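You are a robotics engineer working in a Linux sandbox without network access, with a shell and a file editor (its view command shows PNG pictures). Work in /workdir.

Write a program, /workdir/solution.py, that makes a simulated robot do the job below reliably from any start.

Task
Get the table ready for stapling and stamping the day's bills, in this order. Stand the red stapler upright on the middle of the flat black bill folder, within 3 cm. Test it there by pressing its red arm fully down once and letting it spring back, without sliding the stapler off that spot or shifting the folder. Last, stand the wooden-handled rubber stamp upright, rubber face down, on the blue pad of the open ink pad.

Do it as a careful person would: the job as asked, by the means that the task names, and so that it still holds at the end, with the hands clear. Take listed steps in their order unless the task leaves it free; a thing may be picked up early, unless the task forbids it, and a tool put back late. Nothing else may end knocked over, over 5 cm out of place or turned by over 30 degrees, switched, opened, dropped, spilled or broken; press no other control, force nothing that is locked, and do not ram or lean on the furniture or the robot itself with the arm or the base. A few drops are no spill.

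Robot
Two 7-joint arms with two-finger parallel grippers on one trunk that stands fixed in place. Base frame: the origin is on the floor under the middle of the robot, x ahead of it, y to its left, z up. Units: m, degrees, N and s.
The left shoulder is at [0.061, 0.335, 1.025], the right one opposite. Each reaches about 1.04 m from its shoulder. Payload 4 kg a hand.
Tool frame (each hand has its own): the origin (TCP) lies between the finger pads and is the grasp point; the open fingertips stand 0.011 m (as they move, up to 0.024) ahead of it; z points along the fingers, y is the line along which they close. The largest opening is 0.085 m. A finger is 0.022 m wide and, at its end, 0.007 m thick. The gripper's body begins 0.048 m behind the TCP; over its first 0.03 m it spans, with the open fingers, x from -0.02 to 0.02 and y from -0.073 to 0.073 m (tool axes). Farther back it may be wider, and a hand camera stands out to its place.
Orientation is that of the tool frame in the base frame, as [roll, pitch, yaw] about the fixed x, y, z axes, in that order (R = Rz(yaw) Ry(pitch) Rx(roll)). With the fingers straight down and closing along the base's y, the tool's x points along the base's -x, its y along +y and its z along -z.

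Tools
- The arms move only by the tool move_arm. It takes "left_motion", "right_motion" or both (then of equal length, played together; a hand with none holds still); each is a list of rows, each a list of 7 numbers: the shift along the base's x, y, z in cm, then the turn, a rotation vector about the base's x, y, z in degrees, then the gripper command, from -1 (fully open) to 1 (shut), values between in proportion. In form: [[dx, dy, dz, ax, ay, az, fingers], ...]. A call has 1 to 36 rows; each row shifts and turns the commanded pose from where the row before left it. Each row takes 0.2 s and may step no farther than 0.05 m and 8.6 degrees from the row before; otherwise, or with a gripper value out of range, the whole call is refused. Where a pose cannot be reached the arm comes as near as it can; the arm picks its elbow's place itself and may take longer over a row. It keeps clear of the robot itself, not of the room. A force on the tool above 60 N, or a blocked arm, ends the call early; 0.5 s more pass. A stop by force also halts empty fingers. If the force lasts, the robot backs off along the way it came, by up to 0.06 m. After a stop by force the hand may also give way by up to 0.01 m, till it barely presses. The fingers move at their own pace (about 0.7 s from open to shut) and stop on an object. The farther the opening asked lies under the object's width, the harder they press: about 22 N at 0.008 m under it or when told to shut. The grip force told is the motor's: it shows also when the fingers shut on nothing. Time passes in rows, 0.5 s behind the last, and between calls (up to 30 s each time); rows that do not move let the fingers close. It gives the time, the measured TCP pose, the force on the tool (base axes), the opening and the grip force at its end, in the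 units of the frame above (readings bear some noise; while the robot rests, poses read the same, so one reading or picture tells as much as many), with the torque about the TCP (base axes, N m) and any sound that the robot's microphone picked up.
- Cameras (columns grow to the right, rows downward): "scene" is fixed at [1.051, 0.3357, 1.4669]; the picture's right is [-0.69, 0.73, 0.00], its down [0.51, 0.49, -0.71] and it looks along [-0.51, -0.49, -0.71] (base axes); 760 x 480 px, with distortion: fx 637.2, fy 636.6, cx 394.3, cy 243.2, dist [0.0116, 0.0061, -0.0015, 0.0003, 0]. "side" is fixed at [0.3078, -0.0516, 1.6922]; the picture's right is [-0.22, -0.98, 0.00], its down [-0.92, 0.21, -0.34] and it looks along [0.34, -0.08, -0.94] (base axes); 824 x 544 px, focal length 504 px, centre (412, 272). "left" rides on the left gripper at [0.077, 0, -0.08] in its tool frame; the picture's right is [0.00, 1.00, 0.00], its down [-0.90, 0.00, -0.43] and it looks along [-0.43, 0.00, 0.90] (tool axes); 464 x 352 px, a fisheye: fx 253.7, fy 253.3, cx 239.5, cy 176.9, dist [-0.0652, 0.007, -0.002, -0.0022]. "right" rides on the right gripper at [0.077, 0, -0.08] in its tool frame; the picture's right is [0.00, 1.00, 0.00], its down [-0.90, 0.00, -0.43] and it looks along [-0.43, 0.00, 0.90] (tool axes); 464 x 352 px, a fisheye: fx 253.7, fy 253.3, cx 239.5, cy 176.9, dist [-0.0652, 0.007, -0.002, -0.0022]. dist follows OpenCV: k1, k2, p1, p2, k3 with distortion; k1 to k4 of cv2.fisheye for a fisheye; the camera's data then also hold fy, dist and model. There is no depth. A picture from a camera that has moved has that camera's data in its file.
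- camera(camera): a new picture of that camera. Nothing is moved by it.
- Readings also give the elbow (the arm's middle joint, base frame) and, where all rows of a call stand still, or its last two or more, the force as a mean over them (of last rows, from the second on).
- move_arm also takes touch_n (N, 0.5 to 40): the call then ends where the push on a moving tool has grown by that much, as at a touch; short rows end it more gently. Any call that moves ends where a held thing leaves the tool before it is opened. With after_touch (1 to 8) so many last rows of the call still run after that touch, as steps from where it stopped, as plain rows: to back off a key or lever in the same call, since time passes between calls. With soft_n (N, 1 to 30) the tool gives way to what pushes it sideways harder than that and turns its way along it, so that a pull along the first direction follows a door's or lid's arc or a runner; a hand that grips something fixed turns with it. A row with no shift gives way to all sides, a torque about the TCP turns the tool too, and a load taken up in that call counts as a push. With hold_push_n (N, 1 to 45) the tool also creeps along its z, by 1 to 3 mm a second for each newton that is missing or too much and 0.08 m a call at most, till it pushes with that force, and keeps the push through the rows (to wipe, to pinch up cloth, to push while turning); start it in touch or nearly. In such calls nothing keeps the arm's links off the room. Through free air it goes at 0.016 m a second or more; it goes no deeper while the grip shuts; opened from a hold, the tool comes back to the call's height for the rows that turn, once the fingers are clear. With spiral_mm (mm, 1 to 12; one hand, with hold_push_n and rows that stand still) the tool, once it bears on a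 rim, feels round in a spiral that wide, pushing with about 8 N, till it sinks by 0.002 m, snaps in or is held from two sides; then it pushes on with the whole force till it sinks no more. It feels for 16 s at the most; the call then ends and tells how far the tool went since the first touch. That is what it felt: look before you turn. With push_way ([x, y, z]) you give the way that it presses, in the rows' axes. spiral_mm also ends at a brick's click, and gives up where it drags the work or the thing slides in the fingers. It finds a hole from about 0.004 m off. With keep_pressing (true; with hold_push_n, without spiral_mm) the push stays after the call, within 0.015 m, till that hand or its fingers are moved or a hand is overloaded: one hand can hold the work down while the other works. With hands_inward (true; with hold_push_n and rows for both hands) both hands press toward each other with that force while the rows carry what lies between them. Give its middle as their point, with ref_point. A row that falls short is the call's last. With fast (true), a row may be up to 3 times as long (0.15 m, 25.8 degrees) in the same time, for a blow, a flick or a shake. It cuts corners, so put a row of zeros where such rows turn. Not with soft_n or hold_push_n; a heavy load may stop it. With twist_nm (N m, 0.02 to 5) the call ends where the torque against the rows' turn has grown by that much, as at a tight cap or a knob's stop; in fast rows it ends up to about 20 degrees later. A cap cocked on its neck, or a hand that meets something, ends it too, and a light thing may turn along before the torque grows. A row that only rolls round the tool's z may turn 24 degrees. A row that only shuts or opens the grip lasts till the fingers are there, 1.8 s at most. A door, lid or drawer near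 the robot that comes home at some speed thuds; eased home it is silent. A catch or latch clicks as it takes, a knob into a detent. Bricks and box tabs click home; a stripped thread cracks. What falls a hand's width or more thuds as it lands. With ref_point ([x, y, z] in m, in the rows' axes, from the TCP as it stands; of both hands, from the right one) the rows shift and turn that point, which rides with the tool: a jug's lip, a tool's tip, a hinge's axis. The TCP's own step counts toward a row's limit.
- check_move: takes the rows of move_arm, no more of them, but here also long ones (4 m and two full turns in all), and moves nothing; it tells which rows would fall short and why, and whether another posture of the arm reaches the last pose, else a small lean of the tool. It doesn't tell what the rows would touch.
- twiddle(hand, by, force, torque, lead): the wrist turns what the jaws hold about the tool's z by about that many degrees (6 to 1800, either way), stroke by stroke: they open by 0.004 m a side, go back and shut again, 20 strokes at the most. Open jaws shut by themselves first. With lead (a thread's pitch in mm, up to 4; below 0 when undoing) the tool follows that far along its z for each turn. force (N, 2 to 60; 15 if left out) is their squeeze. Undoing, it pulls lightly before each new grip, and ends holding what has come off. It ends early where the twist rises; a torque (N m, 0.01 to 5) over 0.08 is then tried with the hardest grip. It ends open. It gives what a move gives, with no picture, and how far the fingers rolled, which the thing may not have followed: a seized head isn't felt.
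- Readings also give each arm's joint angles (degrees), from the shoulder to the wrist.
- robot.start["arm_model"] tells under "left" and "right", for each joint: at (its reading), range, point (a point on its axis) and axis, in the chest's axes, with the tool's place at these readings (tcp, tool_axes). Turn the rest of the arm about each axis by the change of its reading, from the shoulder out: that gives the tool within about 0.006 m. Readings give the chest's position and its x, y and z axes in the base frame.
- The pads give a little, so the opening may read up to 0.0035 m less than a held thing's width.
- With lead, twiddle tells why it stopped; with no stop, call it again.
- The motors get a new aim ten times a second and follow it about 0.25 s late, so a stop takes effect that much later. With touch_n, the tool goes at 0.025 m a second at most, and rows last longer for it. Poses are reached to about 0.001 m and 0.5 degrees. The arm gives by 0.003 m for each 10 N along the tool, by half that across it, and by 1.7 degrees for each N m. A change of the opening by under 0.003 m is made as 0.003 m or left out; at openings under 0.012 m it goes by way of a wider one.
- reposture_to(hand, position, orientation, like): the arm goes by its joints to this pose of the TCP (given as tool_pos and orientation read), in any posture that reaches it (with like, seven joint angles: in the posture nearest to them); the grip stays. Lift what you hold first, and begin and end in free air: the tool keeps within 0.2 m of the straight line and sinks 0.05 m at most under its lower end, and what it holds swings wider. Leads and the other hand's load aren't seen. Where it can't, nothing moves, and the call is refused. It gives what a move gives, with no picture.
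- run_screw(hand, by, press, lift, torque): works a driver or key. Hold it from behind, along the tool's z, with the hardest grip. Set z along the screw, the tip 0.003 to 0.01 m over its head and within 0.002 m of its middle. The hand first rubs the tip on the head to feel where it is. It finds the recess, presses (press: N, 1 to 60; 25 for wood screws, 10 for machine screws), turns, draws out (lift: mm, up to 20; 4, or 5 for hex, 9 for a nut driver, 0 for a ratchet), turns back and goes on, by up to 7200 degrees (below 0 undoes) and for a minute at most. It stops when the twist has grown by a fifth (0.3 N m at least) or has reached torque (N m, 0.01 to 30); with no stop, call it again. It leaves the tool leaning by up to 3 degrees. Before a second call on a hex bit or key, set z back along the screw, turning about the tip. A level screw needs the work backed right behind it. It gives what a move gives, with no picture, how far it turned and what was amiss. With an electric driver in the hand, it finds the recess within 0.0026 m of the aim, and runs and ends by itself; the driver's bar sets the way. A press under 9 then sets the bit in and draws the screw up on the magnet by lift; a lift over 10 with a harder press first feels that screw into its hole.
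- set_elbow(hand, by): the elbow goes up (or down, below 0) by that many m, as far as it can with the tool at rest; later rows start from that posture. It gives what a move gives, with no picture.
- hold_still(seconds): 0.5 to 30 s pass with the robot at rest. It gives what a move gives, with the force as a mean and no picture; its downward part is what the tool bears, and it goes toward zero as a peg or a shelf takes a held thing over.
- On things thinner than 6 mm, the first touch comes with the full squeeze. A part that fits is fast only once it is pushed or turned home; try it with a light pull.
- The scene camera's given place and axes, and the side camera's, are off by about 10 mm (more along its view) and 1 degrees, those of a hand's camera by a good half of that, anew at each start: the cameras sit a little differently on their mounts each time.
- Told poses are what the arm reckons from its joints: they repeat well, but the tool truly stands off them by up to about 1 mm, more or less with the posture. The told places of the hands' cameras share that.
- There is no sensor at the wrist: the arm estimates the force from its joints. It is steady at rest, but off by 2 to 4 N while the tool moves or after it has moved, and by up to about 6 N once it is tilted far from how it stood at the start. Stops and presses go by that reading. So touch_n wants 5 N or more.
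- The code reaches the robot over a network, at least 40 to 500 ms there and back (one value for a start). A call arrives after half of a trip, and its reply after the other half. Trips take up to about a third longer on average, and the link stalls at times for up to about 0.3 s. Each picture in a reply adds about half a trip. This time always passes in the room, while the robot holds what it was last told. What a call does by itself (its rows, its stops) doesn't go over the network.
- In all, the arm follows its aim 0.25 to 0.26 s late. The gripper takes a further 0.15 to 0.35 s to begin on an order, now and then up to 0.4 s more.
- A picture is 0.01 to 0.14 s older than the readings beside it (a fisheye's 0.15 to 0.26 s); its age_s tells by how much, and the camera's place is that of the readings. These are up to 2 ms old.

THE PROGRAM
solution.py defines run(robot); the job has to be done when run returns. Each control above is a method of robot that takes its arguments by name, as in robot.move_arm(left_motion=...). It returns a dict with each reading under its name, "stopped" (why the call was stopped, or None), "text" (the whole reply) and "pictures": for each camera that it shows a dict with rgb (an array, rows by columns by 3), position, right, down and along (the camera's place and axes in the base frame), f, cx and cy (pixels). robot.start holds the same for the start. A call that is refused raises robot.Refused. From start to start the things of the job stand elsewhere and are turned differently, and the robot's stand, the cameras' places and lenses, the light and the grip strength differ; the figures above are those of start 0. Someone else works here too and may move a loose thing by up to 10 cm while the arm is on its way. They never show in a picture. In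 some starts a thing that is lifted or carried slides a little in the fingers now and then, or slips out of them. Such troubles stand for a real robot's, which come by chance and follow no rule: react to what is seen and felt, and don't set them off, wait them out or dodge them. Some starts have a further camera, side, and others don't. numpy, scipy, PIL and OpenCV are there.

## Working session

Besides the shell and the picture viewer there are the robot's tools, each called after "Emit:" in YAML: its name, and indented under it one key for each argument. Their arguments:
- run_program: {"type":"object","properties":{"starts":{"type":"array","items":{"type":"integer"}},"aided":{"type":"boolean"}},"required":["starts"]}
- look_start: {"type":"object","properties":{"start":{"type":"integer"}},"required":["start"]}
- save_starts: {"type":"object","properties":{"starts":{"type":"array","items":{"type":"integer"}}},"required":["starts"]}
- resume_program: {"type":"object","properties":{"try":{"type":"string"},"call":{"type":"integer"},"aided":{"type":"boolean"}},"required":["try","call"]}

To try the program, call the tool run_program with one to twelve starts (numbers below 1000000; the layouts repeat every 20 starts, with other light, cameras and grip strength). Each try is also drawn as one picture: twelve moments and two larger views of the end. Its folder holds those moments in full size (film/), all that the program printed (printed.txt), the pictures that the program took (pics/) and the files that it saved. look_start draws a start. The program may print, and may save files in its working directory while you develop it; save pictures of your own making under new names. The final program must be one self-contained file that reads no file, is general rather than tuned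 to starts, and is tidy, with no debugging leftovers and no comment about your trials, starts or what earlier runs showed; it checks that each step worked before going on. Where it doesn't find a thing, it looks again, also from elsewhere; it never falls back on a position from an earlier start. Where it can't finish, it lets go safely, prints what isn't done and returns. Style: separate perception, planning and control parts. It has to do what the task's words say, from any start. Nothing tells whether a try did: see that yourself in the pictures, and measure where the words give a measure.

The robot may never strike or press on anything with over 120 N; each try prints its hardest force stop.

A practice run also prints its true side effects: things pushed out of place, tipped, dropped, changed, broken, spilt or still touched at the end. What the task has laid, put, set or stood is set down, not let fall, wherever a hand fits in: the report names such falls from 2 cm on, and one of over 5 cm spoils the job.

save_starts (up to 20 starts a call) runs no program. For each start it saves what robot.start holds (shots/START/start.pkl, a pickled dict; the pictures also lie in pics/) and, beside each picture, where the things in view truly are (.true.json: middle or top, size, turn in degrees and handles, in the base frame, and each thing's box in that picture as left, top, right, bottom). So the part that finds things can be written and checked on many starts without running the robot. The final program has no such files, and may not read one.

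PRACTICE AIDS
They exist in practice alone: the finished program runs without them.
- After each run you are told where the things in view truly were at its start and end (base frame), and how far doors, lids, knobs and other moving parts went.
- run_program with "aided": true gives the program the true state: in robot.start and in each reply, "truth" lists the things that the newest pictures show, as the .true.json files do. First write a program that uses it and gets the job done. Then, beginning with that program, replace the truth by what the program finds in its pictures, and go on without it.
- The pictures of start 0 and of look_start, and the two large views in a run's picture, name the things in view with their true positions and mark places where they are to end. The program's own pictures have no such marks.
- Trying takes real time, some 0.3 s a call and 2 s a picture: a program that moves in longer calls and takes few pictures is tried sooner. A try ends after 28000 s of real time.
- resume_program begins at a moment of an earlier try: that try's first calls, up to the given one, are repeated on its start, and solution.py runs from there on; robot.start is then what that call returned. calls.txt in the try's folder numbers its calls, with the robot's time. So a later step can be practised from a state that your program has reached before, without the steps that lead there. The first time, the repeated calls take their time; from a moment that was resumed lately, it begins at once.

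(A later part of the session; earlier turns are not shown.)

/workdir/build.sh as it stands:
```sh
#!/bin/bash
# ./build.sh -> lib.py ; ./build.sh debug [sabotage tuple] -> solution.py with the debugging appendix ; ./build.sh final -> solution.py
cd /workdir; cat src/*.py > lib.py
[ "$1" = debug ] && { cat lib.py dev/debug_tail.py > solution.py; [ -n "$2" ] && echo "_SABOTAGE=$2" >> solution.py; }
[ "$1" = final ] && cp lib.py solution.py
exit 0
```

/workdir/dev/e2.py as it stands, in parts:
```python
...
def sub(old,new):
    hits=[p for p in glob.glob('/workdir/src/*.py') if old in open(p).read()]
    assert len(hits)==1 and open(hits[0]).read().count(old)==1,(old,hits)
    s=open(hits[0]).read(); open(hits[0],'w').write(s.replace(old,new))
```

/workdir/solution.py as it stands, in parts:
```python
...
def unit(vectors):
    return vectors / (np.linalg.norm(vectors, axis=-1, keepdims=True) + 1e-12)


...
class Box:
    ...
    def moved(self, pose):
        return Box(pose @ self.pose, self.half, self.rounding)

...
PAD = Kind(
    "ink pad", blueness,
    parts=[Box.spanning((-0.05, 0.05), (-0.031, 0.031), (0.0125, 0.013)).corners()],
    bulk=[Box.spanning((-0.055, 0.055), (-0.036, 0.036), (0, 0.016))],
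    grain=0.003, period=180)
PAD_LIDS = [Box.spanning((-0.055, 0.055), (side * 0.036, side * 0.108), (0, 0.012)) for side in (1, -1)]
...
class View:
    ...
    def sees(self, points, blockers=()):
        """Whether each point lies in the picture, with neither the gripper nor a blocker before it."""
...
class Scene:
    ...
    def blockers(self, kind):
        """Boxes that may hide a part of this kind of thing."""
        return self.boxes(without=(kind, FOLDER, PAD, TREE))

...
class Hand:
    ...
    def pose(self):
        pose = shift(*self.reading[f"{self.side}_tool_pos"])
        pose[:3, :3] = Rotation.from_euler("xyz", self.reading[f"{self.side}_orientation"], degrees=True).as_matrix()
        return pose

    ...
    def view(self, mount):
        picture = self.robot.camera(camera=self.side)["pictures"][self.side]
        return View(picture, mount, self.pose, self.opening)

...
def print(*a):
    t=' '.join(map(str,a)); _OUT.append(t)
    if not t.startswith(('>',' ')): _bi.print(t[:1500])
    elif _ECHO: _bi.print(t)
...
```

View /workdir/runs/024_start47/film.png

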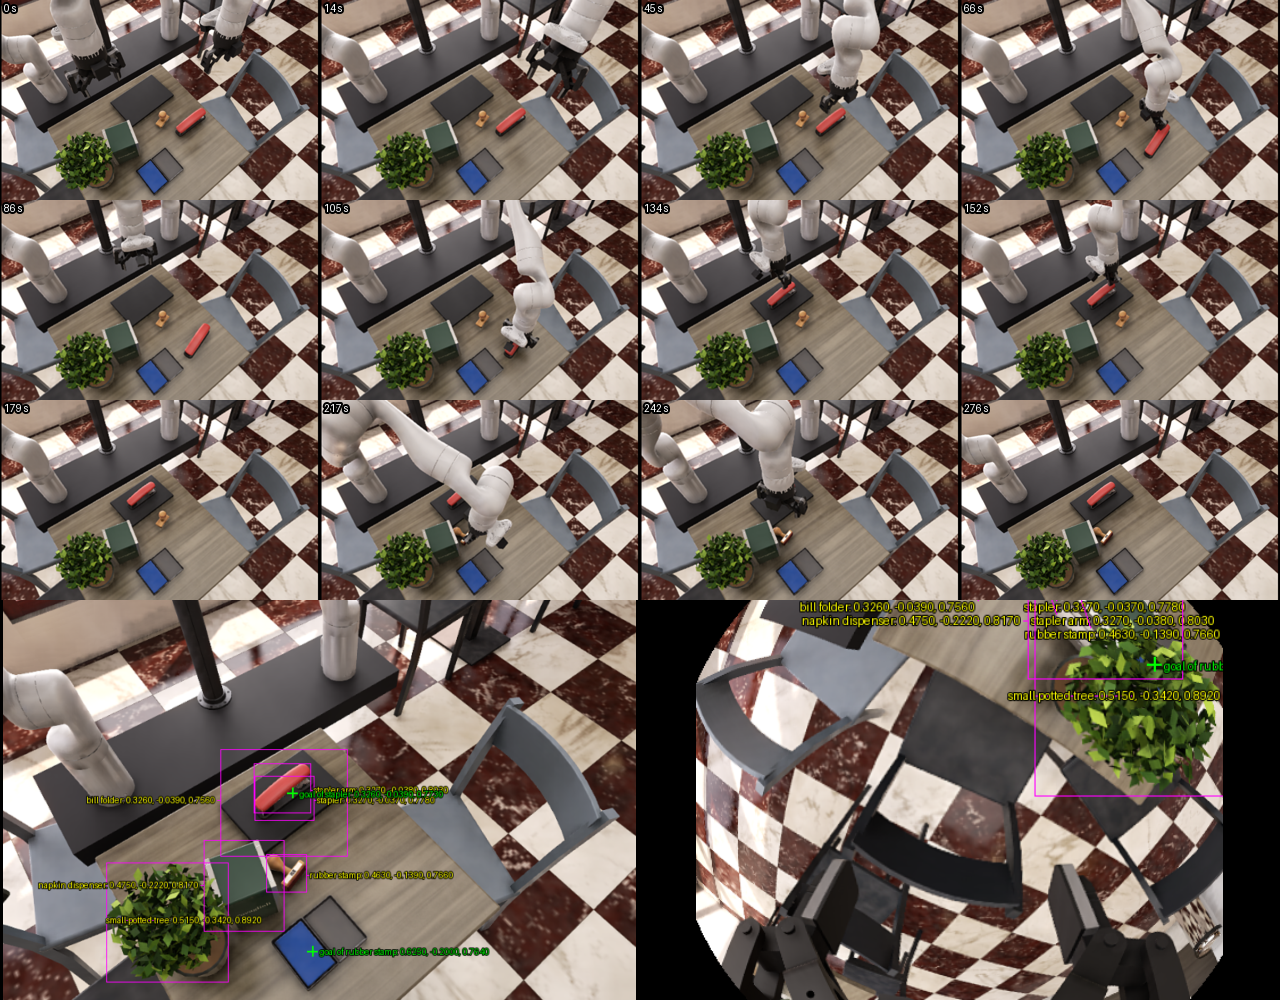

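```bash
cd /workdir && cat src/a_geometry.py src/b_shapes.py
```

```text
"""Get a table ready for stapling and stamping bills.

The stapler is stood on the middle of the bill folder and pressed once, then the
rubber stamp is stood on the blue ink pad.

The file has five parts: geometry, the shapes of the things, perception, planning
and control, followed by the job itself.  Lengths are in metres, angles in degrees
unless a name says otherwise, and a pose is a 4 x 4 matrix in the base frame.
"""
from dataclasses import dataclass, field
from itertools import chain, product
from typing import Callable

import cv2
import numpy as np
from scipy import ndimage
from scipy.optimize import least_squares
from scipy.spatial.transform import Rotation


# =============================================================================
# Geometry
# =============================================================================

UP = np.array([0.0, 0.0, 1.0])


def shift(x=0.0, y=0.0, z=0.0):
    pose = np.eye(4)
    pose[:3, 3] = x, y, z
    return pose


def spin(rotvec):
    """Pose that turns by a rotation vector given in radians."""
    pose = np.eye(4)
    pose[:3, :3] = cv2.Rodrigues(np.asarray(rotvec, float))[0]
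    return pose


def turn(axis, degrees):
    return spin(np.eye(3)["xyz".index(axis)] * np.radians(degrees))


def rotvec_between(start, end):
    """Rotation vector (radians, base axes) that turns one pose into another."""
    return Rotation.from_matrix(end[:3, :3] @ start[:3, :3].T).as_rotvec()


def swing(start, end):
    """The angle between the orientations of two poses, or of arrays of them."""
    trace = (start[..., :3, :3] * end[..., :3, :3]).sum(axis=(-2, -1))
    return np.degrees(np.arccos(np.clip((trace - 1) / 2, -1, 1)))


def turned_about(pose, rotation, point):
    return shift(*point) @ rotation @ shift(*-np.asarray(point)) @ pose


def tipped_to(pose, direction, wanted):
    """A pose turned on the spot, the shortest way, so that a direction that rides with it becomes the wanted one."""
    angle = np.arccos(np.clip(direction @ wanted, -1, 1))
    return turned_about(pose, spin(angle * unit(np.cross(direction, wanted))), pose[:3, 3])


def apply(pose, points):
    return np.asarray(points) @ pose[:3, :3].T + pose[:3, 3]


def unit(vectors):
    return vectors / (np.linalg.norm(vectors, axis=-1, keepdims=True) + 1e-12)


def bearing(vector):
    """Direction of a vector, seen from above."""
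    return np.degrees(np.arctan2(vector[1], vector[0]))


def heading(pose):
    return bearing(pose[:3, 0])


def wrap(degrees, period=360.0):
    return (degrees + period / 2) % period - period / 2


def apart(first, second):
    """Level distance between two poses."""
    return float(np.linalg.norm(first[:2, 3] - second[:2, 3]))


@dataclass
class Box:
    """A cuboid, with the pose of its middle, its half sizes and the radius of its edges."""
    pose: np.ndarray
    half: np.ndarray
    rounding: float = 0.0

    @classmethod
    def spanning(cls, xs, ys, zs, rounding=0.0):
        ends = np.array([xs, ys, zs], float)
        return cls(shift(*ends.mean(axis=1)), np.ptp(ends, axis=1) / 2, rounding)

    def moved(self, pose):
        return Box(pose @ self.pose, self.half, self.rounding)

    def corners(self):
        return apply(self.pose, np.array(list(product((-1, 1), repeat=3))) * self.half)

    def local(self, points):
        return (points - self.pose[:3, 3]) @ self.pose[:3, :3]

    def distance(self, points):
        """Signed distance of points from the surface."""
        beyond = np.abs(self.local(points)) - self.half + self.rounding
        return np.linalg.norm(np.maximum(beyond, 0), axis=-1) + np.minimum(beyond.max(axis=-1), 0) - self.rounding

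    def hides(self, eye, points):
        """Whether the box lies between the eye and each point."""
        start = self.local(eye)
        way = self.local(points) - start + 1e-12
        near, far = (-self.half - start) / way, (self.half - start) / way
        enter, leave = np.minimum(near, far).max(axis=-1), np.maximum(near, far).min(axis=-1)
        return (enter < leave) & (enter < 0.98) & (leave > 0)


# =============================================================================
# The things: shapes and colours.  Each has its origin under its middle.
# =============================================================================

TABLE_HEIGHT = 0.75
SAFE_HEIGHT = TABLE_HEIGHT + 0.37       # a hand up here is above everything on the table
WORK_AREA = Box.spanning((0.15, 1.15), (-0.65, 0.65), (TABLE_HEIGHT, TABLE_HEIGHT))

FOLDER_THICKNESS = 0.012
PAD_HEIGHT = 0.014
STAPLER_WIDTH = 0.038
STAPLER_PLATE = 0.008
SHELL_MIDDLE = np.array([0.0, 0.0, 0.04])
SHELL_UP = unit(np.array([-0.12, 0.0, 1.0]))       # the stapler's red shell rises toward its nose
STAPLER_HINGE = np.array([-0.059, 0.0, 0.024])
STAPLER_PRESS_SPOT = np.array([0.050, 0.0, 0.057])
STAPLER_STROKE = 9.0
KNOB_MIDDLE = np.array([0.0, 0.0, 0.060])
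KNOB_WIDTH = 0.032


def redness(r, g, b):
    return (r - g - np.abs(g - b) - 25) / 55


def blueness(r, g, b):
    return (b - (r + g) / 2 - 25) / 45


def woodiness(r, g, b):
    warmth = np.log((r + 10) / (b + 10))
    hue = (g - b) / np.maximum(r - b, 5)
    orange = np.clip((hue - 0.18) / 0.17, 0, 1) * np.clip((1.0 - hue) / 0.15, 0, 1) * np.clip((r - 35) / 30, 0, 1)
    tinted = np.minimum((np.log((r + 10) / (g + 10)) - 0.08) / 0.2 * np.clip((r - 45) / 30, 0, 1), 1)
    by_blue = ndimage.uniform_filter(ndimage.maximum_filter(np.clip(blueness(r, g, b), 0, 1), 31), 5)
    # Wood turns lilac where it mirrors the blue pad.
    return ndimage.grey_closing(np.maximum((warmth * orange - 0.27) / 0.40, (tinted + 0.2) * by_blue - 0.2), 5)


def blackness(r, g, b):
    """Darker and less yellow than the table.  In the sun, black shines as brightly as wood, but stays grey."""
    red, yellow = np.log((r + 10) / (g + 10)), np.log((g + 10) / (b + 10))
    tone = yellow + 0.16 * np.log(g + 10)
    table = (red > 0) & (red < 0.2) & (yellow > 0.6 * red) & (g > 50)
    table_tone = np.median(tone[table & (yellow >= np.median(yellow[table]))]) if table.any() else 0.9
    return (table_tone - tone) / 0.28


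def leafiness(r, g, b):
    return ndimage.gaussian_filter((np.minimum(g - b, 3 * (g - r)) / (g + 25) - 0.08) / 0.25, 1.5)


def tin_greenness(r, g, b):
    return (np.minimum(g - r, 2 * (b - r) + 12) / (g + 20) - 0.04) / 0.14 * np.clip((g - b + 2) / 6, 0, 1)


def lathed(profile, sides=20):
    """Vertices of a round body from (radius, height) pairs."""
    around = np.linspace(0, 2 * np.pi, sides, endpoint=False)
    return np.array([(r * np.cos(a), r * np.sin(a), z) for r, z in profile for a in around])


def arched(sections):
    """Vertices of a shell from (x, half width, lower edge, crest) cross-sections."""
    over = np.linspace(0, np.pi, 11)
    across, up = np.sign(np.cos(over)) * np.abs(np.cos(over)) ** 0.39, np.abs(np.sin(over)) ** 0.39
    return np.array([(x, half * y, low + (top - low) * z)
                     for x, half, low, top in sections for y, z in zip(across, up)])


@dataclass(eq=False)
class Kind:
    name: str
    colour: Callable        # picture channels -> about 1 on the thing, 0 beside it
    parts: list             # vertices of the convex parts that have this colour
    bulk: list              # boxes that enclose the whole thing
    grain: float            # cell size for searching it
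    period: float           # the turn about z after which it looks the same
    fallen: list = field(default_factory=list)      # ways it can lie when tipped over
    labels: list = field(default_factory=list)      # boxes in which a label may cover the colour
    crisp: bool = True      # whether its outline is sharp enough to be traced


STAPLER = Kind(
    "stapler", redness,
    parts=[arched([(-0.0718, 0.0101, 0.0264, 0.0386), (-0.0678, 0.0163, 0.0284, 0.0403),
                   (-0.0518, 0.0170, 0.0310, 0.0442), (-0.0268, 0.0176, 0.0362, 0.0502),
                   (-0.0018, 0.0177, 0.0402, 0.0547), (0.0231, 0.0177, 0.0428, 0.0572),
                   (0.0481, 0.0170, 0.0449, 0.0569), (0.0601, 0.0158, 0.0454, 0.0566),
                   (0.0661, 0.0116, 0.0430, 0.0550), (0.0691, 0.0055, 0.0425, 0.0523)])],
    bulk=[Box.spanning((-0.075, 0.075), (-0.019, 0.019), (0, 0.057))],
    grain=0.003, period=360,
    fallen=[shift(z=0.019) @ turn("x", side * 92) @ shift(z=-0.02) for side in (1, -1)])
STAMP = Kind(
    "stamp", woodiness,
    parts=[np.vstack([Box.spanning((-0.0305, 0.0305), (-0.0146, 0.0146), (0.003, 0.0145)).corners(),
                      Box.spanning((-0.0285, 0.0285), (-0.0128, 0.0128), (0.003, 0.0175)).corners()]),
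           lathed([(0.009, 0.017), (0.0082, 0.036)]),
           lathed([(0.0079, 0.034), (0.0133, 0.050), (0.0158, 0.056), (0.0157, 0.062),
                   (0.0142, 0.068), (0.0087, 0.0737), (0.0020, 0.0773)])],
    bulk=[Box.spanning((-0.031, 0.031), (-0.016, 0.016), (0, 0.018)),
          Box.spanning((-0.015, 0.015), (-0.015, 0.015), (0.018, 0.078))],
    grain=0.002, period=180,
    fallen=[shift(z=height) @ turn(axis, side * tilt) @ shift(z=-0.03)
            for axis, tilt, height in (("x", 90, 0.016), ("y", 108, 0.025)) for side in (1, -1)],
    labels=[Box.spanning((-0.027, 0.027), (-0.016, 0.016), (0, 0.01))])
FOLDER = Kind(
    "bill folder", blackness,
    parts=[np.vstack([Box.spanning((-0.076, 0.076), (-0.116, 0.116), (0, FOLDER_THICKNESS)).corners(),
                      Box.spanning((-0.079, 0.079), (-0.119, 0.119), (0.003, 0.008)).corners()])],
    bulk=[Box.spanning((-0.08, 0.08), (-0.12, 0.12), (0, FOLDER_THICKNESS))],
    grain=0.005, period=180)
PAD = Kind(
    "ink pad", blueness,
    parts=[Box.spanning((-0.05, 0.05), (-0.031, 0.031), (0.0125, 0.013)).corners()],
    bulk=[Box.spanning((-0.055, 0.055), (-0.036, 0.036), (0, 0.016))],
    grain=0.003, period=180)
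PAD_LIDS = [Box.spanning((-0.055, 0.055), (side * 0.036, side * 0.108), (0, 0.012)) for side in (1, -1)]
TREE = Kind(
    "potted tree", leafiness,
    parts=[lathed([(0.075 * np.cos(a), 0.21 + 0.075 * np.sin(a)) for a in np.linspace(-1.4, 1.4, 7)], 12)],
    bulk=[Box.spanning((-0.08, 0.08), (-0.08, 0.08), (0.13, 0.295), rounding=0.07),
          Box.spanning((-0.055, 0.055), (-0.055, 0.055), (-0.04, 0.125), rounding=0.04)],
    grain=0.006, period=10, crisp=False)
DISPENSER = Kind(
    "napkin dispenser", tin_greenness,
    parts=[Box.spanning((-0.047, 0.047), (-0.04, 0.04), (0.115, 0.135)).corners()],
    bulk=[Box.spanning((-0.055, 0.055), (-0.055, 0.055), (-0.01, 0.14), rounding=0.01)],
    grain=0.004, period=180, crisp=False)

JOB_KINDS = (STAPLER, FOLDER, STAMP, PAD)


def fingertip_reach(opening):
    """How far the fingertips stand ahead of the TCP."""
    return np.interp(opening, (0, 0.02, 0.04, 0.06, 0.085), (0.0245, 0.0242, 0.0225, 0.019, 0.011))
```

```bash
cd /workdir && cat src/c_perception.py
```

```text
# =============================================================================
# Perception
# =============================================================================

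WELL_SHOWN = 0.55           # with this share of its outline in a picture, a thing can be measured


class View:
    """One picture and its camera.  `mount` holds the camera's offset and tilt on its mount."""

    def __init__(self, picture, mount=None, tool=None, opening=0.085):
        self.rgb = cv2.GaussianBlur(np.asarray(picture["rgb"], np.float32), (0, 0), 0.6)
        self.told_place = np.asarray(picture["position"], float)
        self.told_axes = Rotation.from_matrix([picture["right"], picture["down"], picture["along"]]).as_matrix()
        self.focal = np.array([picture["f"], picture.get("fy", picture["f"])], float)
        self.centre = np.array([picture["cx"], picture["cy"]], float)
        self.distortion = np.r_[np.asarray(picture.get("dist", ()), float), np.zeros(5)][:5]
        self.fisheye = picture.get("model") == "fisheye"
        self.mount = np.zeros(6) if mount is None else mount
        self.tool = tool
        self.gripper = [] if tool is None else [box.moved(tool) for box in self._gripper_boxes(opening)]
        self._colours = {}

    @staticmethod
    def _gripper_boxes(opening):
        inner, tip = opening / 2 - 0.003, fingertip_reach(opening) + 0.005
        boxes = [Box.spanning((-0.035, 0.035), (-0.05, 0.05), (-0.12, -0.052))]
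        for side in (1, -1):
            boxes.append(Box.spanning((-0.014, 0.014), (side * inner, side * (inner + 0.016)), (-0.03, tip)))
            boxes.append(Box.spanning((-0.022, 0.022), (side * inner * 0.7, side * 0.08), (-0.08, tip - 0.038)))
        return boxes

    @property
    def eye(self):
        return self.told_place + self.mount[:3] @ self.told_axes

    def colour(self, kind):
        if kind not in self._colours:
            self._colours[kind] = kind.colour(*self.rgb.transpose(2, 0, 1)).astype(np.float32)
        return self._colours[kind]

    def _rays(self, points):
        return (points - self.eye) @ self.told_axes.T @ spin(self.mount[3:])[:3, :3]

    def project(self, points):
        ray, k = self._rays(points), self.distortion
        if self.fisheye:
            off_axis = np.minimum(np.arctan2(np.hypot(ray[..., 0], ray[..., 1]), ray[..., 2]), 1.4)
            radius = off_axis * np.polyval([*k[3::-1], 1], off_axis ** 2)
            return unit(ray[..., :2]) * radius[..., None] * self.focal + self.centre
        x, y = (np.clip(ray[..., i] / np.maximum(ray[..., 2], 1e-3), -2, 2) for i in (0, 1))
        r2 = x * x + y * y
        gain = np.polyval([k[4], k[1], k[0], 1], r2)
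        return np.stack([x * gain + 2 * k[2] * x * y + k[3] * (r2 + 2 * x * x),
                         y * gain + 2 * k[3] * x * y + k[2] * (r2 + 2 * y * y)], axis=-1) * self.focal + self.centre

    def sees(self, points, blockers=()):
        """Whether each point lies in the picture, with neither the gripper nor a blocker before it."""
        pixels = self.project(points)
        seen = ((pixels > 3) & (pixels < np.array(self.rgb.shape[1::-1]) - 4)).all(axis=-1)
        if self.fisheye:
            seen &= np.linalg.norm(pixels - self.centre, axis=-1) < 0.95 * self.focal[0]
        for box in (*self.gripper, *blockers):
            seen[seen] = ~box.hides(self.eye, points[seen])
        return seen

    def is_close_to(self, point):
        """Whether the camera looks down on a point from near enough to measure it well."""
        ray = self.eye - point
        return np.linalg.norm(ray) < np.clip(1.5 * ray[2], 0.23, 0.38)

    def sample(self, kind, pixels):
        pixels = pixels.astype(np.float32)
        return cv2.remap(self.colour(kind), pixels[..., 0], pixels[..., 1], cv2.INTER_LINEAR,
                         borderMode=cv2.BORDER_REPLICATE)


@dataclass(eq=False)
class Thing:
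    """A thing at a place, with how well the picture bears that out."""
    kind: Kind
    pose: np.ndarray
    fit: float = 0.0        # share of its visible outline that lies on an edge of its colour
    shown: float = 0.0      # share of its outline that is visible
    match: float = 0.0      # how well its colour fills the outline and no more, up to 1
    views: list = field(default_factory=list)       # hand pictures that show it at this place

    @property
    def upright(self):
        return self.pose[2, 2] > np.cos(np.radians(20))

    @property
    def lying(self):
        return self.pose[2, 2] < np.cos(np.radians(55))

    def boxes(self):
        return [box.moved(self.pose) for box in self.kind.bulk]

    def corners(self):
        return np.concatenate([box.corners() for box in self.boxes()])

    def end_for_end(self):
        """The thing turned round so that its outline stays about where it is."""
        axis = SHELL_UP if self.kind is STAPLER and self.lying else UP
        return Thing(self.kind, self.pose @ turned_about(np.eye(4), spin(np.pi * axis), SHELL_MIDDLE))


def coloured_parts(kind, pose, eye):
    """A thing's parts as seen from an eye.  The stapler's shell is open below: from there only its near flank shows."""
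    ray = apply(np.linalg.inv(pose), eye) - SHELL_MIDDLE
    from_below = kind is STAPLER and ray @ SHELL_UP < 0
    parts = [part[part[:, 1] * np.sign(ray[1]) > -1e-5] if from_below else part for part in kind.parts]
    return [apply(pose, part) - eye for part in parts]


def outline(view, kind, pose, samples=140):
    """Points on a thing's silhouette (in its own frame) and their outward directions in the picture."""
    parts = coloured_parts(kind, pose, view.eye)
    ahead = unit(unit(np.concatenate(parts)).mean(axis=0))
    across = unit(np.cross(ahead, np.eye(3)[np.argmin(np.abs(ahead))]))
    plane = np.array([across, np.cross(ahead, across)])

    def flat(rays):
        return rays @ plane.T / np.maximum(rays @ ahead, 1e-3)[:, None]

    rims = [part[cv2.convexHull(flat(part).astype(np.float32), returnPoints=False)[:, 0]] for part in parts]
    rims = [np.vstack([rim, rim[:1]]) for rim in rims]
    lengths = [np.linalg.norm(np.diff(rim, axis=0), axis=1) for rim in rims]
    normals = [unit(np.diff(flat(rim), axis=0)) @ [[0, -1], [1, 0]] for rim in rims]
    spacing = sum(length.sum() for length in lengths) / samples
    points, outward = [], []
    for i, (rim, length) in enumerate(zip(rims, lengths)):
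        ends = np.r_[0, np.cumsum(length)]
        along = np.arange(spacing / 2, ends[-1], spacing)
        edge = np.searchsorted(ends, along) - 1
        rays = rim[edge] + ((along - ends[edge]) / length[edge])[:, None] * (rim[edge + 1] - rim[edge])
        free = np.ones(len(rays), bool)
        for j in set(range(len(rims))) - {i}:
            free &= (((flat(rays)[:, None] - flat(rims[j])[:-1]) * normals[j]).sum(axis=-1) > 0).any(axis=1)
        points.append(rays[free] + view.eye)
        outward.append(normals[i][edge][free] @ plane)
    points, outward = np.concatenate(points), np.concatenate(outward)
    for label in kind.labels:
        bare = label.moved(pose).distance(points) > 0
        points, outward = points[bare], outward[bare]
    return apply(np.linalg.inv(pose), points), unit(view.project(points + 1e-4 * outward) - view.project(points))


@dataclass
class Edges:
    """Where the edges of a thing's colour lie along its expected outline."""
    view: View
    points: np.ndarray      # in the thing's frame
    pixels: np.ndarray
    normals: np.ndarray
    fit: float
    shown: float

    def errors(self, pose):
        return ((self.view.project(apply(pose, self.points)) - self.pixels) * self.normals).sum(axis=1)


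def trace_edges(view, kind, pose, reach, blockers=()):
    """Look for the edge of the thing's colour within `reach` metres of its outline."""
    points, normals = outline(view, kind, pose)
    placed = apply(pose, points)
    seen = view.sees(placed, blockers)
    if seen.sum() < 12:
        return Edges(view, points[:0], normals[:0], normals[:0], 0.0, 0.0)
    points, normals, placed = points[seen], normals[seen], placed[seen]
    per_metre = view.focal[0] / np.median(np.linalg.norm(placed - view.eye, axis=1))
    span = max(reach * per_metre, 2.5)
    steps = np.arange(-span - 3, span + 3, 0.25)
    expected = view.project(placed)
    profiles = view.sample(kind, expected[:, None] + steps[:, None] * normals[:, None])
    drop = -ndimage.gaussian_filter1d(profiles, 3.5, axis=1, order=1) * 4
    peaks = (drop >= np.roll(drop, 1, axis=1)) & (drop >= np.roll(drop, -1, axis=1)) & (np.abs(steps) <= span)
    drop = np.where(peaks, drop * (1 - 0.4 * (steps / span) ** 2), 0)
    found, offset = drop.max(axis=1) > 0.05, steps[drop.argmax(axis=1)]
    fit = np.mean(found * np.exp(-0.5 * (offset / (0.7 + 0.0004 * per_metre)) ** 2))
    pixels = expected + offset[:, None] * normals
    return Edges(view, points[found], pixels[found], normals[found], float(fit), float(seen.mean()))


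def coverage(view, thing, blockers):
    """The share of a thing's visible inside that has its colour."""
    rim = apply(thing.pose, outline(view, thing.kind, thing.pose)[0])
    points = np.concatenate([rim.mean(axis=0) + scale * (rim - rim.mean(axis=0)) for scale in (0.3, 0.6, 0.85)])
    points = points[view.sees(points, blockers)]
    return float(np.mean(view.sample(thing.kind, view.project(points)[None]) > 0.4)) if len(points) else 0.0


def softened(errors, scale):
    """Errors rescaled so that least squares pays little heed to those far above `scale`."""
    return np.sign(errors) * scale * np.sqrt(np.log1p((errors / scale) ** 2))


def slid(pose, change):
    """A pose slid level by change[:2] and turned about the vertical by change[2] radians."""
    return shift(*change[:2]) @ turned_about(pose, spin([0, 0, change[2]]), pose[:3, 3])


def nudged_about(pivot):
    """A move that shifts a pose by change[:3] and turns it about a point by the rotation vector change[3:]."""
    return lambda pose, change: shift(*change[:3]) @ turned_about(pose, spin(change[3:]), pivot)


def settle(views, thing, blockers=(), move=slid, spread=(0.03, 0.03, 0.5), reaches=(0.009, 0.006, 0.003, 0.002)):
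    """Fit a thing's outline to some pictures.  It may move by `move`, each way by about `spread`."""
    spread, change = np.asarray(spread), np.zeros(len(spread))
    for reach in reaches:
        traced = [trace_edges(view, thing.kind, move(thing.pose, change), reach, blockers) for view in views]
        if sum(len(edges.points) for edges in traced) < 12:
            break

        def errors(values):
            pose = move(thing.pose, values)
            misses = np.concatenate([edges.errors(pose) for edges in traced])
            return np.r_[softened(misses, 350 * reach), values / spread]

        change = least_squares(errors, change, x_scale=spread, max_nfev=6).x
    pose = move(thing.pose, change)
    traced = [trace_edges(view, thing.kind, pose, 0.002, blockers) for view in views]
    shown = np.array([edges.shown for edges in traced])
    fit = shown @ [edges.fit for edges in traced] / (shown.sum() + 1e-9)
    return Thing(thing.kind, pose, fit, shown.max(), thing.match)


def barely_settle(view, thing, move=slid, spread=(0.0003, 0.0003, 0.004)):
    """Fit a thing that is taken to be where it is expected."""
    return settle([view], thing, move=move, spread=spread, reaches=(0.003, 0.002))


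def is_in_place(view, thing):
    """Whether a close picture shows a thing within a centimetre of where it was last seen."""
    loose = settle([view], thing, reaches=(0.006, 0.003, 0.002))
    return barely_settle(view, thing).fit > 0.45 or (loose.fit > 0.35 and apart(loose.pose, thing.pose) < 0.01)


class TopView:
    """How much a level patch at a kind's height has that kind's colour: -1 to 1, and 0 where hidden."""

    def __init__(self, view, kind, area, level, blockers):
        self.view, self.kind, self.level = view, kind, level
        vertices = np.concatenate(kind.parts)
        self.size = np.ptp(vertices, axis=0)
        self.height = level + (vertices[:, 2].min() + vertices[:, 2].max()) / 2
        self.border = int(1.5 * self.size.max() / kind.grain)
        self.origin = area.pose[:2, 3] - area.half[:2] - self.border * kind.grain
        counts = (2 * area.half[:2] / kind.grain).astype(int) + 2 * self.border + 1
        cells = np.moveaxis(np.indices(counts), 0, -1) * kind.grain + self.origin
        points = np.dstack([cells, np.full(counts, self.height)])
        colour = 2 * np.clip(view.sample(kind, view.project(points)), 0, 1) - 1
        self.seen = view.sees(points, blockers)
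        self.colour = (colour * self.seen).astype(np.float32)

    def blobs(self, count):
        """Places of the strongest patches of about the kind's size."""
        width = self.size[:2].min() / self.kind.grain
        colour = (self.colour + 1) * self.seen
        blob = cv2.GaussianBlur(colour, (0, 0), 0.3 * width) - 0.7 * cv2.GaussianBlur(colour, (0, 0), 0.9 * width)
        peaks = (blob == ndimage.maximum_filter(blob, int(width) + 1)) & (blob > 0.15)
        cells = np.argwhere(peaks[self.border:-self.border, self.border:-self.border]) + self.border
        return cells[np.argsort(-blob[tuple(cells.T)])[:count]] * self.kind.grain + self.origin

    def best_shift(self, pose, reach, rest):
        """Slide a silhouette to where the colour fills it best.  Gives the match and the pose there."""
        grain, eye = self.kind.grain, self.view.eye
        shadows = []
        for rays in coloured_parts(self.kind, pose @ rest, eye):
            shadow = eye[:2] + rays[:, :2] * (self.height - eye[2]) / np.minimum(rays[:, 2:], -0.02)
            shadows.append((shadow - self.origin) / grain)
        rim, slack = 5, int(reach / grain)
        low = np.concatenate(shadows).min(axis=0).astype(int) - rim
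        high = np.concatenate(shadows).max(axis=0).astype(int) + rim + 2
        if (low < slack).any() or (high + slack > self.colour.shape).any():
            return -1.0, pose
        inside = np.zeros(high - low, np.uint8)
        for shadow in shadows:
            cv2.fillConvexPoly(inside, cv2.convexHull(np.int32((shadow - low)[:, ::-1] * 16)), 1, shift=4)
        ring = cv2.dilate(inside, np.ones((3, 3)), iterations=rim - 1) - inside
        pattern = (inside / inside.sum() - ring / ring.sum()).astype(np.float32) / 2
        patch = self.colour[low[0] - slack:high[0] + slack, low[1] - slack:high[1] + slack]
        scores = cv2.matchTemplate(patch, pattern, cv2.TM_CCORR)
        best = np.array(np.unravel_index(scores.argmax(), scores.shape))
        return float(scores.max()), shift(*(best - slack) * grain) @ pose

    def guesses(self, rests):
        """The likeliest poses for each patch of colour, way of resting and half turn."""
        for place, rest in product(self.blobs(5), rests):
            for first in np.arange(0, self.kind.period, 180):
                yaws = np.arange(first, min(first + 180, self.kind.period), 10)
                pose = shift(*place, self.level)
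                for reach in (0.4 * self.size.max(), 0.15 * self.size.max()):
                    tries = [self.best_shift(shift(*pose[:3, 3]) @ turn("z", yaw), reach, rest) for yaw in yaws]
                    match, pose = max(tries, key=lambda attempt: attempt[0])
                    if match < 0.15:
                        break
                else:
                    yield Thing(self.kind, pose @ rest, match=match)


def merit(thing):
    return thing.match + thing.fit * min(1.0, 0.4 + thing.shown)


def credible(thing):
    if not thing.kind.crisp:
        return thing.match > 0.6
    if thing.shown < WELL_SHOWN:
        return thing.shown > 0.25 and thing.match > 0.2 and thing.fit > 0.65
    return thing.match > 0.2 and thing.fit > 0.3 and merit(thing) > 0.6 + 0.3 * thing.shown


def calibrate(mount, things, tool_views, apparent):
    """Adjust a hand camera's mount so that its pictures of the same resting things agree.

    `apparent` gives the poses at which the things appear in the last of the views.
    """
    seen = [(thing, [view for view in thing.views if view in tool_views]) for thing in things]
    seen = [(thing, views) for thing, views in seen if views]
    if not seen:
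        return
    spread = np.r_[0.005, 0.005, 0.01, [0.007] * 3, [0.03, 0.03, 0.3] * len(seen)]
    change = np.r_[mount, np.zeros(3 * len(seen))]

    def poses(values):
        return [slid(thing.pose, part) for (thing, _), part in zip(seen, values[6:].reshape(-1, 3))]

    def errors(values, scale):
        mount[:] = values[:6]
        found = [edges.errors(pose) for group, pose in zip(traced, poses(values)) for edges in group]
        return np.r_[0.3 * softened(np.concatenate(found), scale), values / spread]

    for reach, scales in ((0.006, (10, 3)), (0.004, (1.2,)), (0.002, (0.6,))):
        traced = [[trace_edges(view, thing.kind, apparent.get(thing, pose) if view is tool_views[-1] else pose, reach)
                   for view in views] for (thing, views), pose in zip(seen, poses(change))]
        for scale in scales:
            change = least_squares(errors, change, x_scale=spread, max_nfev=5, args=(scale,)).x
        mount[:], apparent = change[:6], {}
    for (thing, _), pose in zip(seen, poses(change)):
        thing.pose = pose


class Scene:
    """What is known of the things on the table and of the hand cameras' mounts."""

    def __init__(self):
        self.things = {}
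        self.mounts = {side: np.zeros(6) for side in ("left", "right")}
        self._looks = {side: [] for side in self.mounts}
        self._placings = []         # each place at which a thing has been measured
        self._surveyed = []
        self._toward_lid = np.zeros(3)      # from the ink pad; the longer, the surer

    def boxes(self, without=()):
        boxes = [box for kind, thing in self.things.items() if kind not in without for box in thing.boxes()]
        if PAD in self.things and PAD not in without:
            pad = self.things[PAD].pose
            boxes += [lid.moved(pad) for lid in PAD_LIDS if pad[:3, :3] @ unit(lid.pose[:3, 3]) @ self._toward_lid > -1.5]
        return boxes

    def footprints(self):
        """Points of the table on which things have been seen."""
        sure = [thing for thing in self._placings if thing.fit > 0.6 and thing.pose[2, 3] < TABLE_HEIGHT + 0.005]
        return np.vstack([*self._surveyed, *(apply(thing.pose, part) for thing in sure for part in thing.kind.parts)])

    def blockers(self, kind):
        """Boxes that may hide a part of this kind of thing."""
        return self.boxes(without=(kind, FOLDER, PAD, TREE))

    def level_under(self, kind, point):
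        """Height of what a thing of this kind would rest on at a point."""
        for base, height in ((FOLDER, FOLDER_THICKNESS), (PAD, PAD_HEIGHT)):
            if kind in (STAPLER, STAMP) and base in self.things:
                top = self.things[base].boxes()[-1]
                if (np.abs(top.local(point)) < top.half)[:2].all():
                    return TABLE_HEIGHT + height
        return TABLE_HEIGHT

    def search(self, view, kind, area=WORK_AREA, tipped=False):
        """The places within an area where a picture may show a kind of thing, best first."""
        blockers = self.blockers(kind)
        rests = [np.eye(4)] + (kind.fallen if tipped else [])
        level = self.level_under(kind, area.pose[:3, 3]) if area is not WORK_AREA else TABLE_HEIGHT
        top_view = TopView(view, kind, area, level, blockers)
        guesses = sorted(top_view.guesses(rests), key=lambda guess: -guess.match)
        if not kind.crisp:
            return guesses
        guesses = [guess for guess in guesses[:10] if guess.match > guesses[0].match - 0.25]
        for guess in guesses:
            ray = np.r_[guess.pose[:2, 3], top_view.height] - view.eye
            guess.pose = shift(*ray * (self.level_under(kind, guess.pose[:3, 3]) - level) / ray[2]) @ guess.pose
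        return sorted((settle([view], guess, blockers) for guess in guesses), key=merit, reverse=True)

    def survey(self, views, kinds, tipped=False):
        """Find things anywhere on the table, trusting places on which several pictures agree."""
        for kind in kinds:
            self.things.pop(kind, None)
            found = [[thing for thing in self.search(view, kind, tipped=tipped) if self._has_room(thing)]
                     for view in views]
            doubt = 0.9 if kind.crisp else 0.2
            best_vote = 0.35 if kind.crisp else 0.15
            for candidate in (thing for things in found for thing in things):
                near = [[thing for thing in things if apart(thing.pose, candidate.pose) < 0.06] for things in found]
                voters = [things[0] for things in near if things and merit(things[0]) > doubt]
                weights = np.array([merit(thing) - doubt for thing in voters])
                if weights.sum() > best_vote:
                    best_vote, pose = weights.sum(), voters[weights.argmax()].pose.copy()
                    pose[:2, 3] = np.average([thing.pose[:2, 3] for thing in voters], axis=0, weights=weights)
                    self.things[kind] = Thing(kind, pose)
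        self._surveyed += [self.things[kind].pose[:3, 3].copy() for kind in kinds if kind in self.things]

    def _has_room(self, thing):
        tall = [other for other in self.things.values() if not other.kind.crisp]
        return all(apart(thing.pose, other.pose) > 0.06 for other in tall)

    def seen_from_two_sides(self, thing, side):
        headings = [heading(view.tool) for view in thing.views if view.mount is self.mounts[side]]
        return any(abs(wrap(first - second)) > 60 for first, second in product(headings, headings))

    def update(self, view, side, held=None, tipped=()):
        """Take in a hand's picture.  Gives for each kind whether it is measured (True), gone (False) or neither."""
        sightings = {kind: self._follow(view, kind, kind in tipped) for kind in list(self.things) if kind is not held}
        apparent = {self._enter(sighting, view): sighting.pose for sighting in sightings.values() if sighting}
        if held is None:
            self._looks[side] = self._looks[side][:4] + self._looks[side][4:][-3:] + [view]
            calibrate(self.mounts[side], self._placings, self._looks[side], apparent)
        for thing, pose in apparent.items():
            self._refine(thing, pose, side, thing.kind in tipped)
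        if sightings.get(PAD):
            self._look_for_lid(view)
        return {kind: sighting and True for kind, sighting in sightings.items()}

    def _look_for_lid(self, view):
        """Weigh on which side of the ink pad its black lid lies open.  Until that is plain, it counts as on both."""
        pad = self.things[PAD].pose
        for lid in PAD_LIDS:
            points = apply(pad @ lid.pose, np.array(list(product(*[np.linspace(-0.7, 0.7, 5)] * 2, [0]))) * lid.half)
            black = np.sign(view.sample(FOLDER, view.project(points)[None])[0] - 0.5)
            self._toward_lid += np.mean(black * view.sees(points, self.blockers(PAD))) * pad[:3, :3] @ unit(lid.pose[:3, 3])

    def _follow(self, view, kind, tipped):
        """Check a thing's place against a picture.  Gives the thing if it can be measured, and False if it is gone."""
        known, blockers = self.things[kind], self.blockers(kind)
        close = view.is_close_to(known.pose[:3, 3])
        as_known = settle([view], known, blockers, spread=(0.001, 0.001, 0.01), reaches=(0.003,))
        hidden = as_known.shown < (0.2 if close and kind.crisp else 0.8)
        if hidden or (as_known.fit > 0.6 and as_known.shown < WELL_SHOWN):
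            return None
        thing = settle([view], known, blockers) if kind.crisp else Thing(kind, known.pose)
        if thing.fit < (0.75 if close and thing.shown > 0.85 else 0.6):
            area = Box(shift(*known.pose[:3, 3]), np.array([0.13, 0.13, 0]))
            found = next(filter(credible, self.search(view, kind, area, tipped or not known.upright)), None)
            if found and (found.fit > thing.fit + 0.1 or not kind.crisp):
                thing = found
            elif thing.fit < 0.4:
                return False if close and coverage(view, known, blockers) < 0.7 else None
        if thing.upright and known.upright and abs(wrap(heading(thing.pose) - heading(known.pose))) > 165:
            thing = settle([view], thing.end_for_end(), blockers) if kind.crisp else thing
        if kind.crisp and close and thing.shown > WELL_SHOWN:
            return thing
        if not kind.crisp or (apart(thing.pose, known.pose) > 0.025 and thing.fit > 0.65 and thing.shown > 0.25):
            self.things[kind] = Thing(kind, thing.pose)
        return None

    def _enter(self, sighting, view):
        """Add a picture to the thing's present placing, or open a new placing if the thing has plainly moved."""
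        known = self.things[sighting.kind]
        moved = apart(sighting.pose, known.pose) > 0.035 or swing(sighting.pose, known.pose) > 12
        if moved or known not in self._placings:
            known = self.things[sighting.kind] = sighting
            self._placings.append(known)
        known.views = [older for older in known.views if np.linalg.norm(older.eye - view.eye) > 0.02] + [view]
        return known

    def _refine(self, thing, apparent, side, tipped):
        """Measure a thing in its newest picture, and forget older ones that disagree."""
        kind, blockers, (*older, newest) = thing.kind, self.blockers(thing.kind), thing.views[-5:]
        if self.seen_from_two_sides(thing, side):
            thing.pose = self._joint_pose(thing, tipped)
        shared, alone = (settle([newest], Thing(kind, pose), blockers) for pose in (thing.pose, apparent))
        fresh = alone if alone.fit > shared.fit + 0.2 else shared
        thing.pose, thing.fit, thing.shown = fresh.pose, fresh.fit, fresh.shown
        for view in older:
            then = settle([view], thing, blockers, reaches=(0.006, 0.003))
            if then.fit < 0.3 or apart(then.pose, thing.pose) > 0.005:
                thing.views.remove(view)

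    def _joint_pose(self, thing, tipped):
        """Pictures from two sides also tell the nose from the tail, and whether a thing rests on some edge."""
        blockers, views = self.blockers(thing.kind), thing.views[-4:]
        ways = [thing, thing.end_for_end()] if thing.kind is STAPLER else [thing]
        ways = [settle(views, way, blockers) for way in ways]
        best = max(ways, key=lambda way: way.fit)
        if tipped and best.fit < 0.7:
            free = nudged_about(thing.boxes()[-1].pose[:3, 3])
            for way in [settle(views, way, blockers, free, spread=[0.01] * 3 + [0.2] * 3) for way in ways]:
                if way.fit > max(best.fit + 0.1, 0.6) and self._could_rest(way):
                    best = way
        return best.pose

    def _could_rest(self, thing):
        """Whether a thing reaches down to the table, or to a flat thing under it, and no deeper."""
        corners = thing.corners()
        propped = any(box.distance(corners).min() < 0.008 for box in self.boxes(without=(thing.kind,)))
        return -0.006 < corners[:, 2].min() - TABLE_HEIGHT < 0.005 + PAD_HEIGHT * propped

    def find_in_hand(self, view, kind, expected):
        """Where a held thing is: about as expected, unless the picture plainly shows that it has slid or swung."""
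        move, closing_axis = nudged_about(view.tool[:3, 3]), view.tool[:3, 1]
        best = barely_settle(view, Thing(kind, expected), move, [0.0003] * 3 + [0.004] * 3)
        for swung, sunk in product((0, -15, 15, -30, 30), (0, 0.01, 0.02)):
            if best.fit > 0.65:
                break
            start = move(expected, np.r_[0, 0, -sunk, np.radians(swung) * closing_axis])
            thing = settle([view], Thing(kind, start), move=move, spread=(0.004, 0.004, 0.006, 0.12, 0.12, 0.12),
                           reaches=(0.008, 0.006, 0.004, 0.002, 0.001))
            if thing.fit > max(best.fit + 0.1, 0.6) and thing.fit * thing.shown > 0.3:
                best = thing
        return best if best.fit > 0.5 else Thing(kind, expected)
```

```bash
cd /workdir && ./build.sh final && awk 'length>120{print FILENAME": "FNR": "length}' solution.py; python -m pyflakes solution.py 2>&1 | head; python - <<'E'
import ast,re,collections
src=open('solution.py').read()
t=ast.parse(src)
names=set()
for n in ast.walk(t):
    if isinstance(n,(ast.FunctionDef,ast.ClassDef)): names.add(n.name)
for n in t.body:
    if isinstance(n,ast.Assign):
        for tg in n.targets:
            for x in ast.walk(tg):
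                if isinstance(x,ast.Name): names.add(x.id)
    if isinstance(n,(ast.Import,ast.ImportFrom)):
        for a in n.names: names.add(a.asname or a.name)
for nm in sorted(names):
    if len(re.findall(r'\b'+re.escape(nm)+r'\b',src))<2: print('unused',nm)
E
```

```text
solution.py: 624: 122
solution.py: 705: 124
python3.13: No module named pyflakes
```

```bash
cd /workdir && cp -r src my/src_v024 && cd dev && python - <<'E'
from e2 import sub
sub('''            boxes += [lid.moved(pad) for lid in PAD_LIDS if pad[:3, :3] @ unit(lid.pose[:3, 3]) @ self._toward_lid > -1.5]
''','''            toward_lid = self._toward_lid @ pad[:3, :3]
            boxes += [lid.moved(pad) for lid in PAD_LIDS if unit(lid.pose[:3, 3]) @ toward_lid > -1.5]
''')
sub('''            self._toward_lid += np.mean(black * view.sees(points, self.blockers(PAD))) * pad[:3, :3] @ unit(lid.pose[:3, 3])
''','''            vote = np.mean(black * view.sees(points, self.blockers(PAD)))
            self._toward_lid += vote * pad[:3, :3] @ unit(lid.pose[:3, 3])
''')
E
cd /workdir; cat dev/e2.py; diff -r src my/src_v024; ./build.sh final; awk 'length>120{print FILENAME": "FNR": "length}' solution.py; python -c "import solution"; grep -n -i "sabot\|debug\|truth\|open(\|pickle\|trial" solution.py
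```

```text
import glob
def sub(old,new):
    hits=[p for p in glob.glob('/workdir/src/*.py') if old in open(p).read()]
    assert len(hits)==1 and open(hits[0]).read().count(old)==1,(old,hits)
    s=open(hits[0]).read(); open(hits[0],'w').write(s.replace(old,new))
diff -r src/c_perception.py my/src_v024/c_perception.py
360,361c360
<             toward_lid = self._toward_lid @ pad[:3, :3]
<             boxes += [lid.moved(pad) for lid in PAD_LIDS if unit(lid.pose[:3, 3]) @ toward_lid > -1.5]
---
>             boxes += [lid.moved(pad) for lid in PAD_LIDS if pad[:3, :3] @ unit(lid.pose[:3, 3]) @ self._toward_lid > -1.5]
442,443c441
<             vote = np.mean(black * view.sees(points, self.blockers(PAD)))
<             self._toward_lid += vote * pad[:3, :3] @ unit(lid.pose[:3, 3])
---
>             self._toward_lid += np.mean(black * view.sees(points, self.blockers(PAD))) * pad[:3, :3] @ unit(lid.pose[:3, 3])
```

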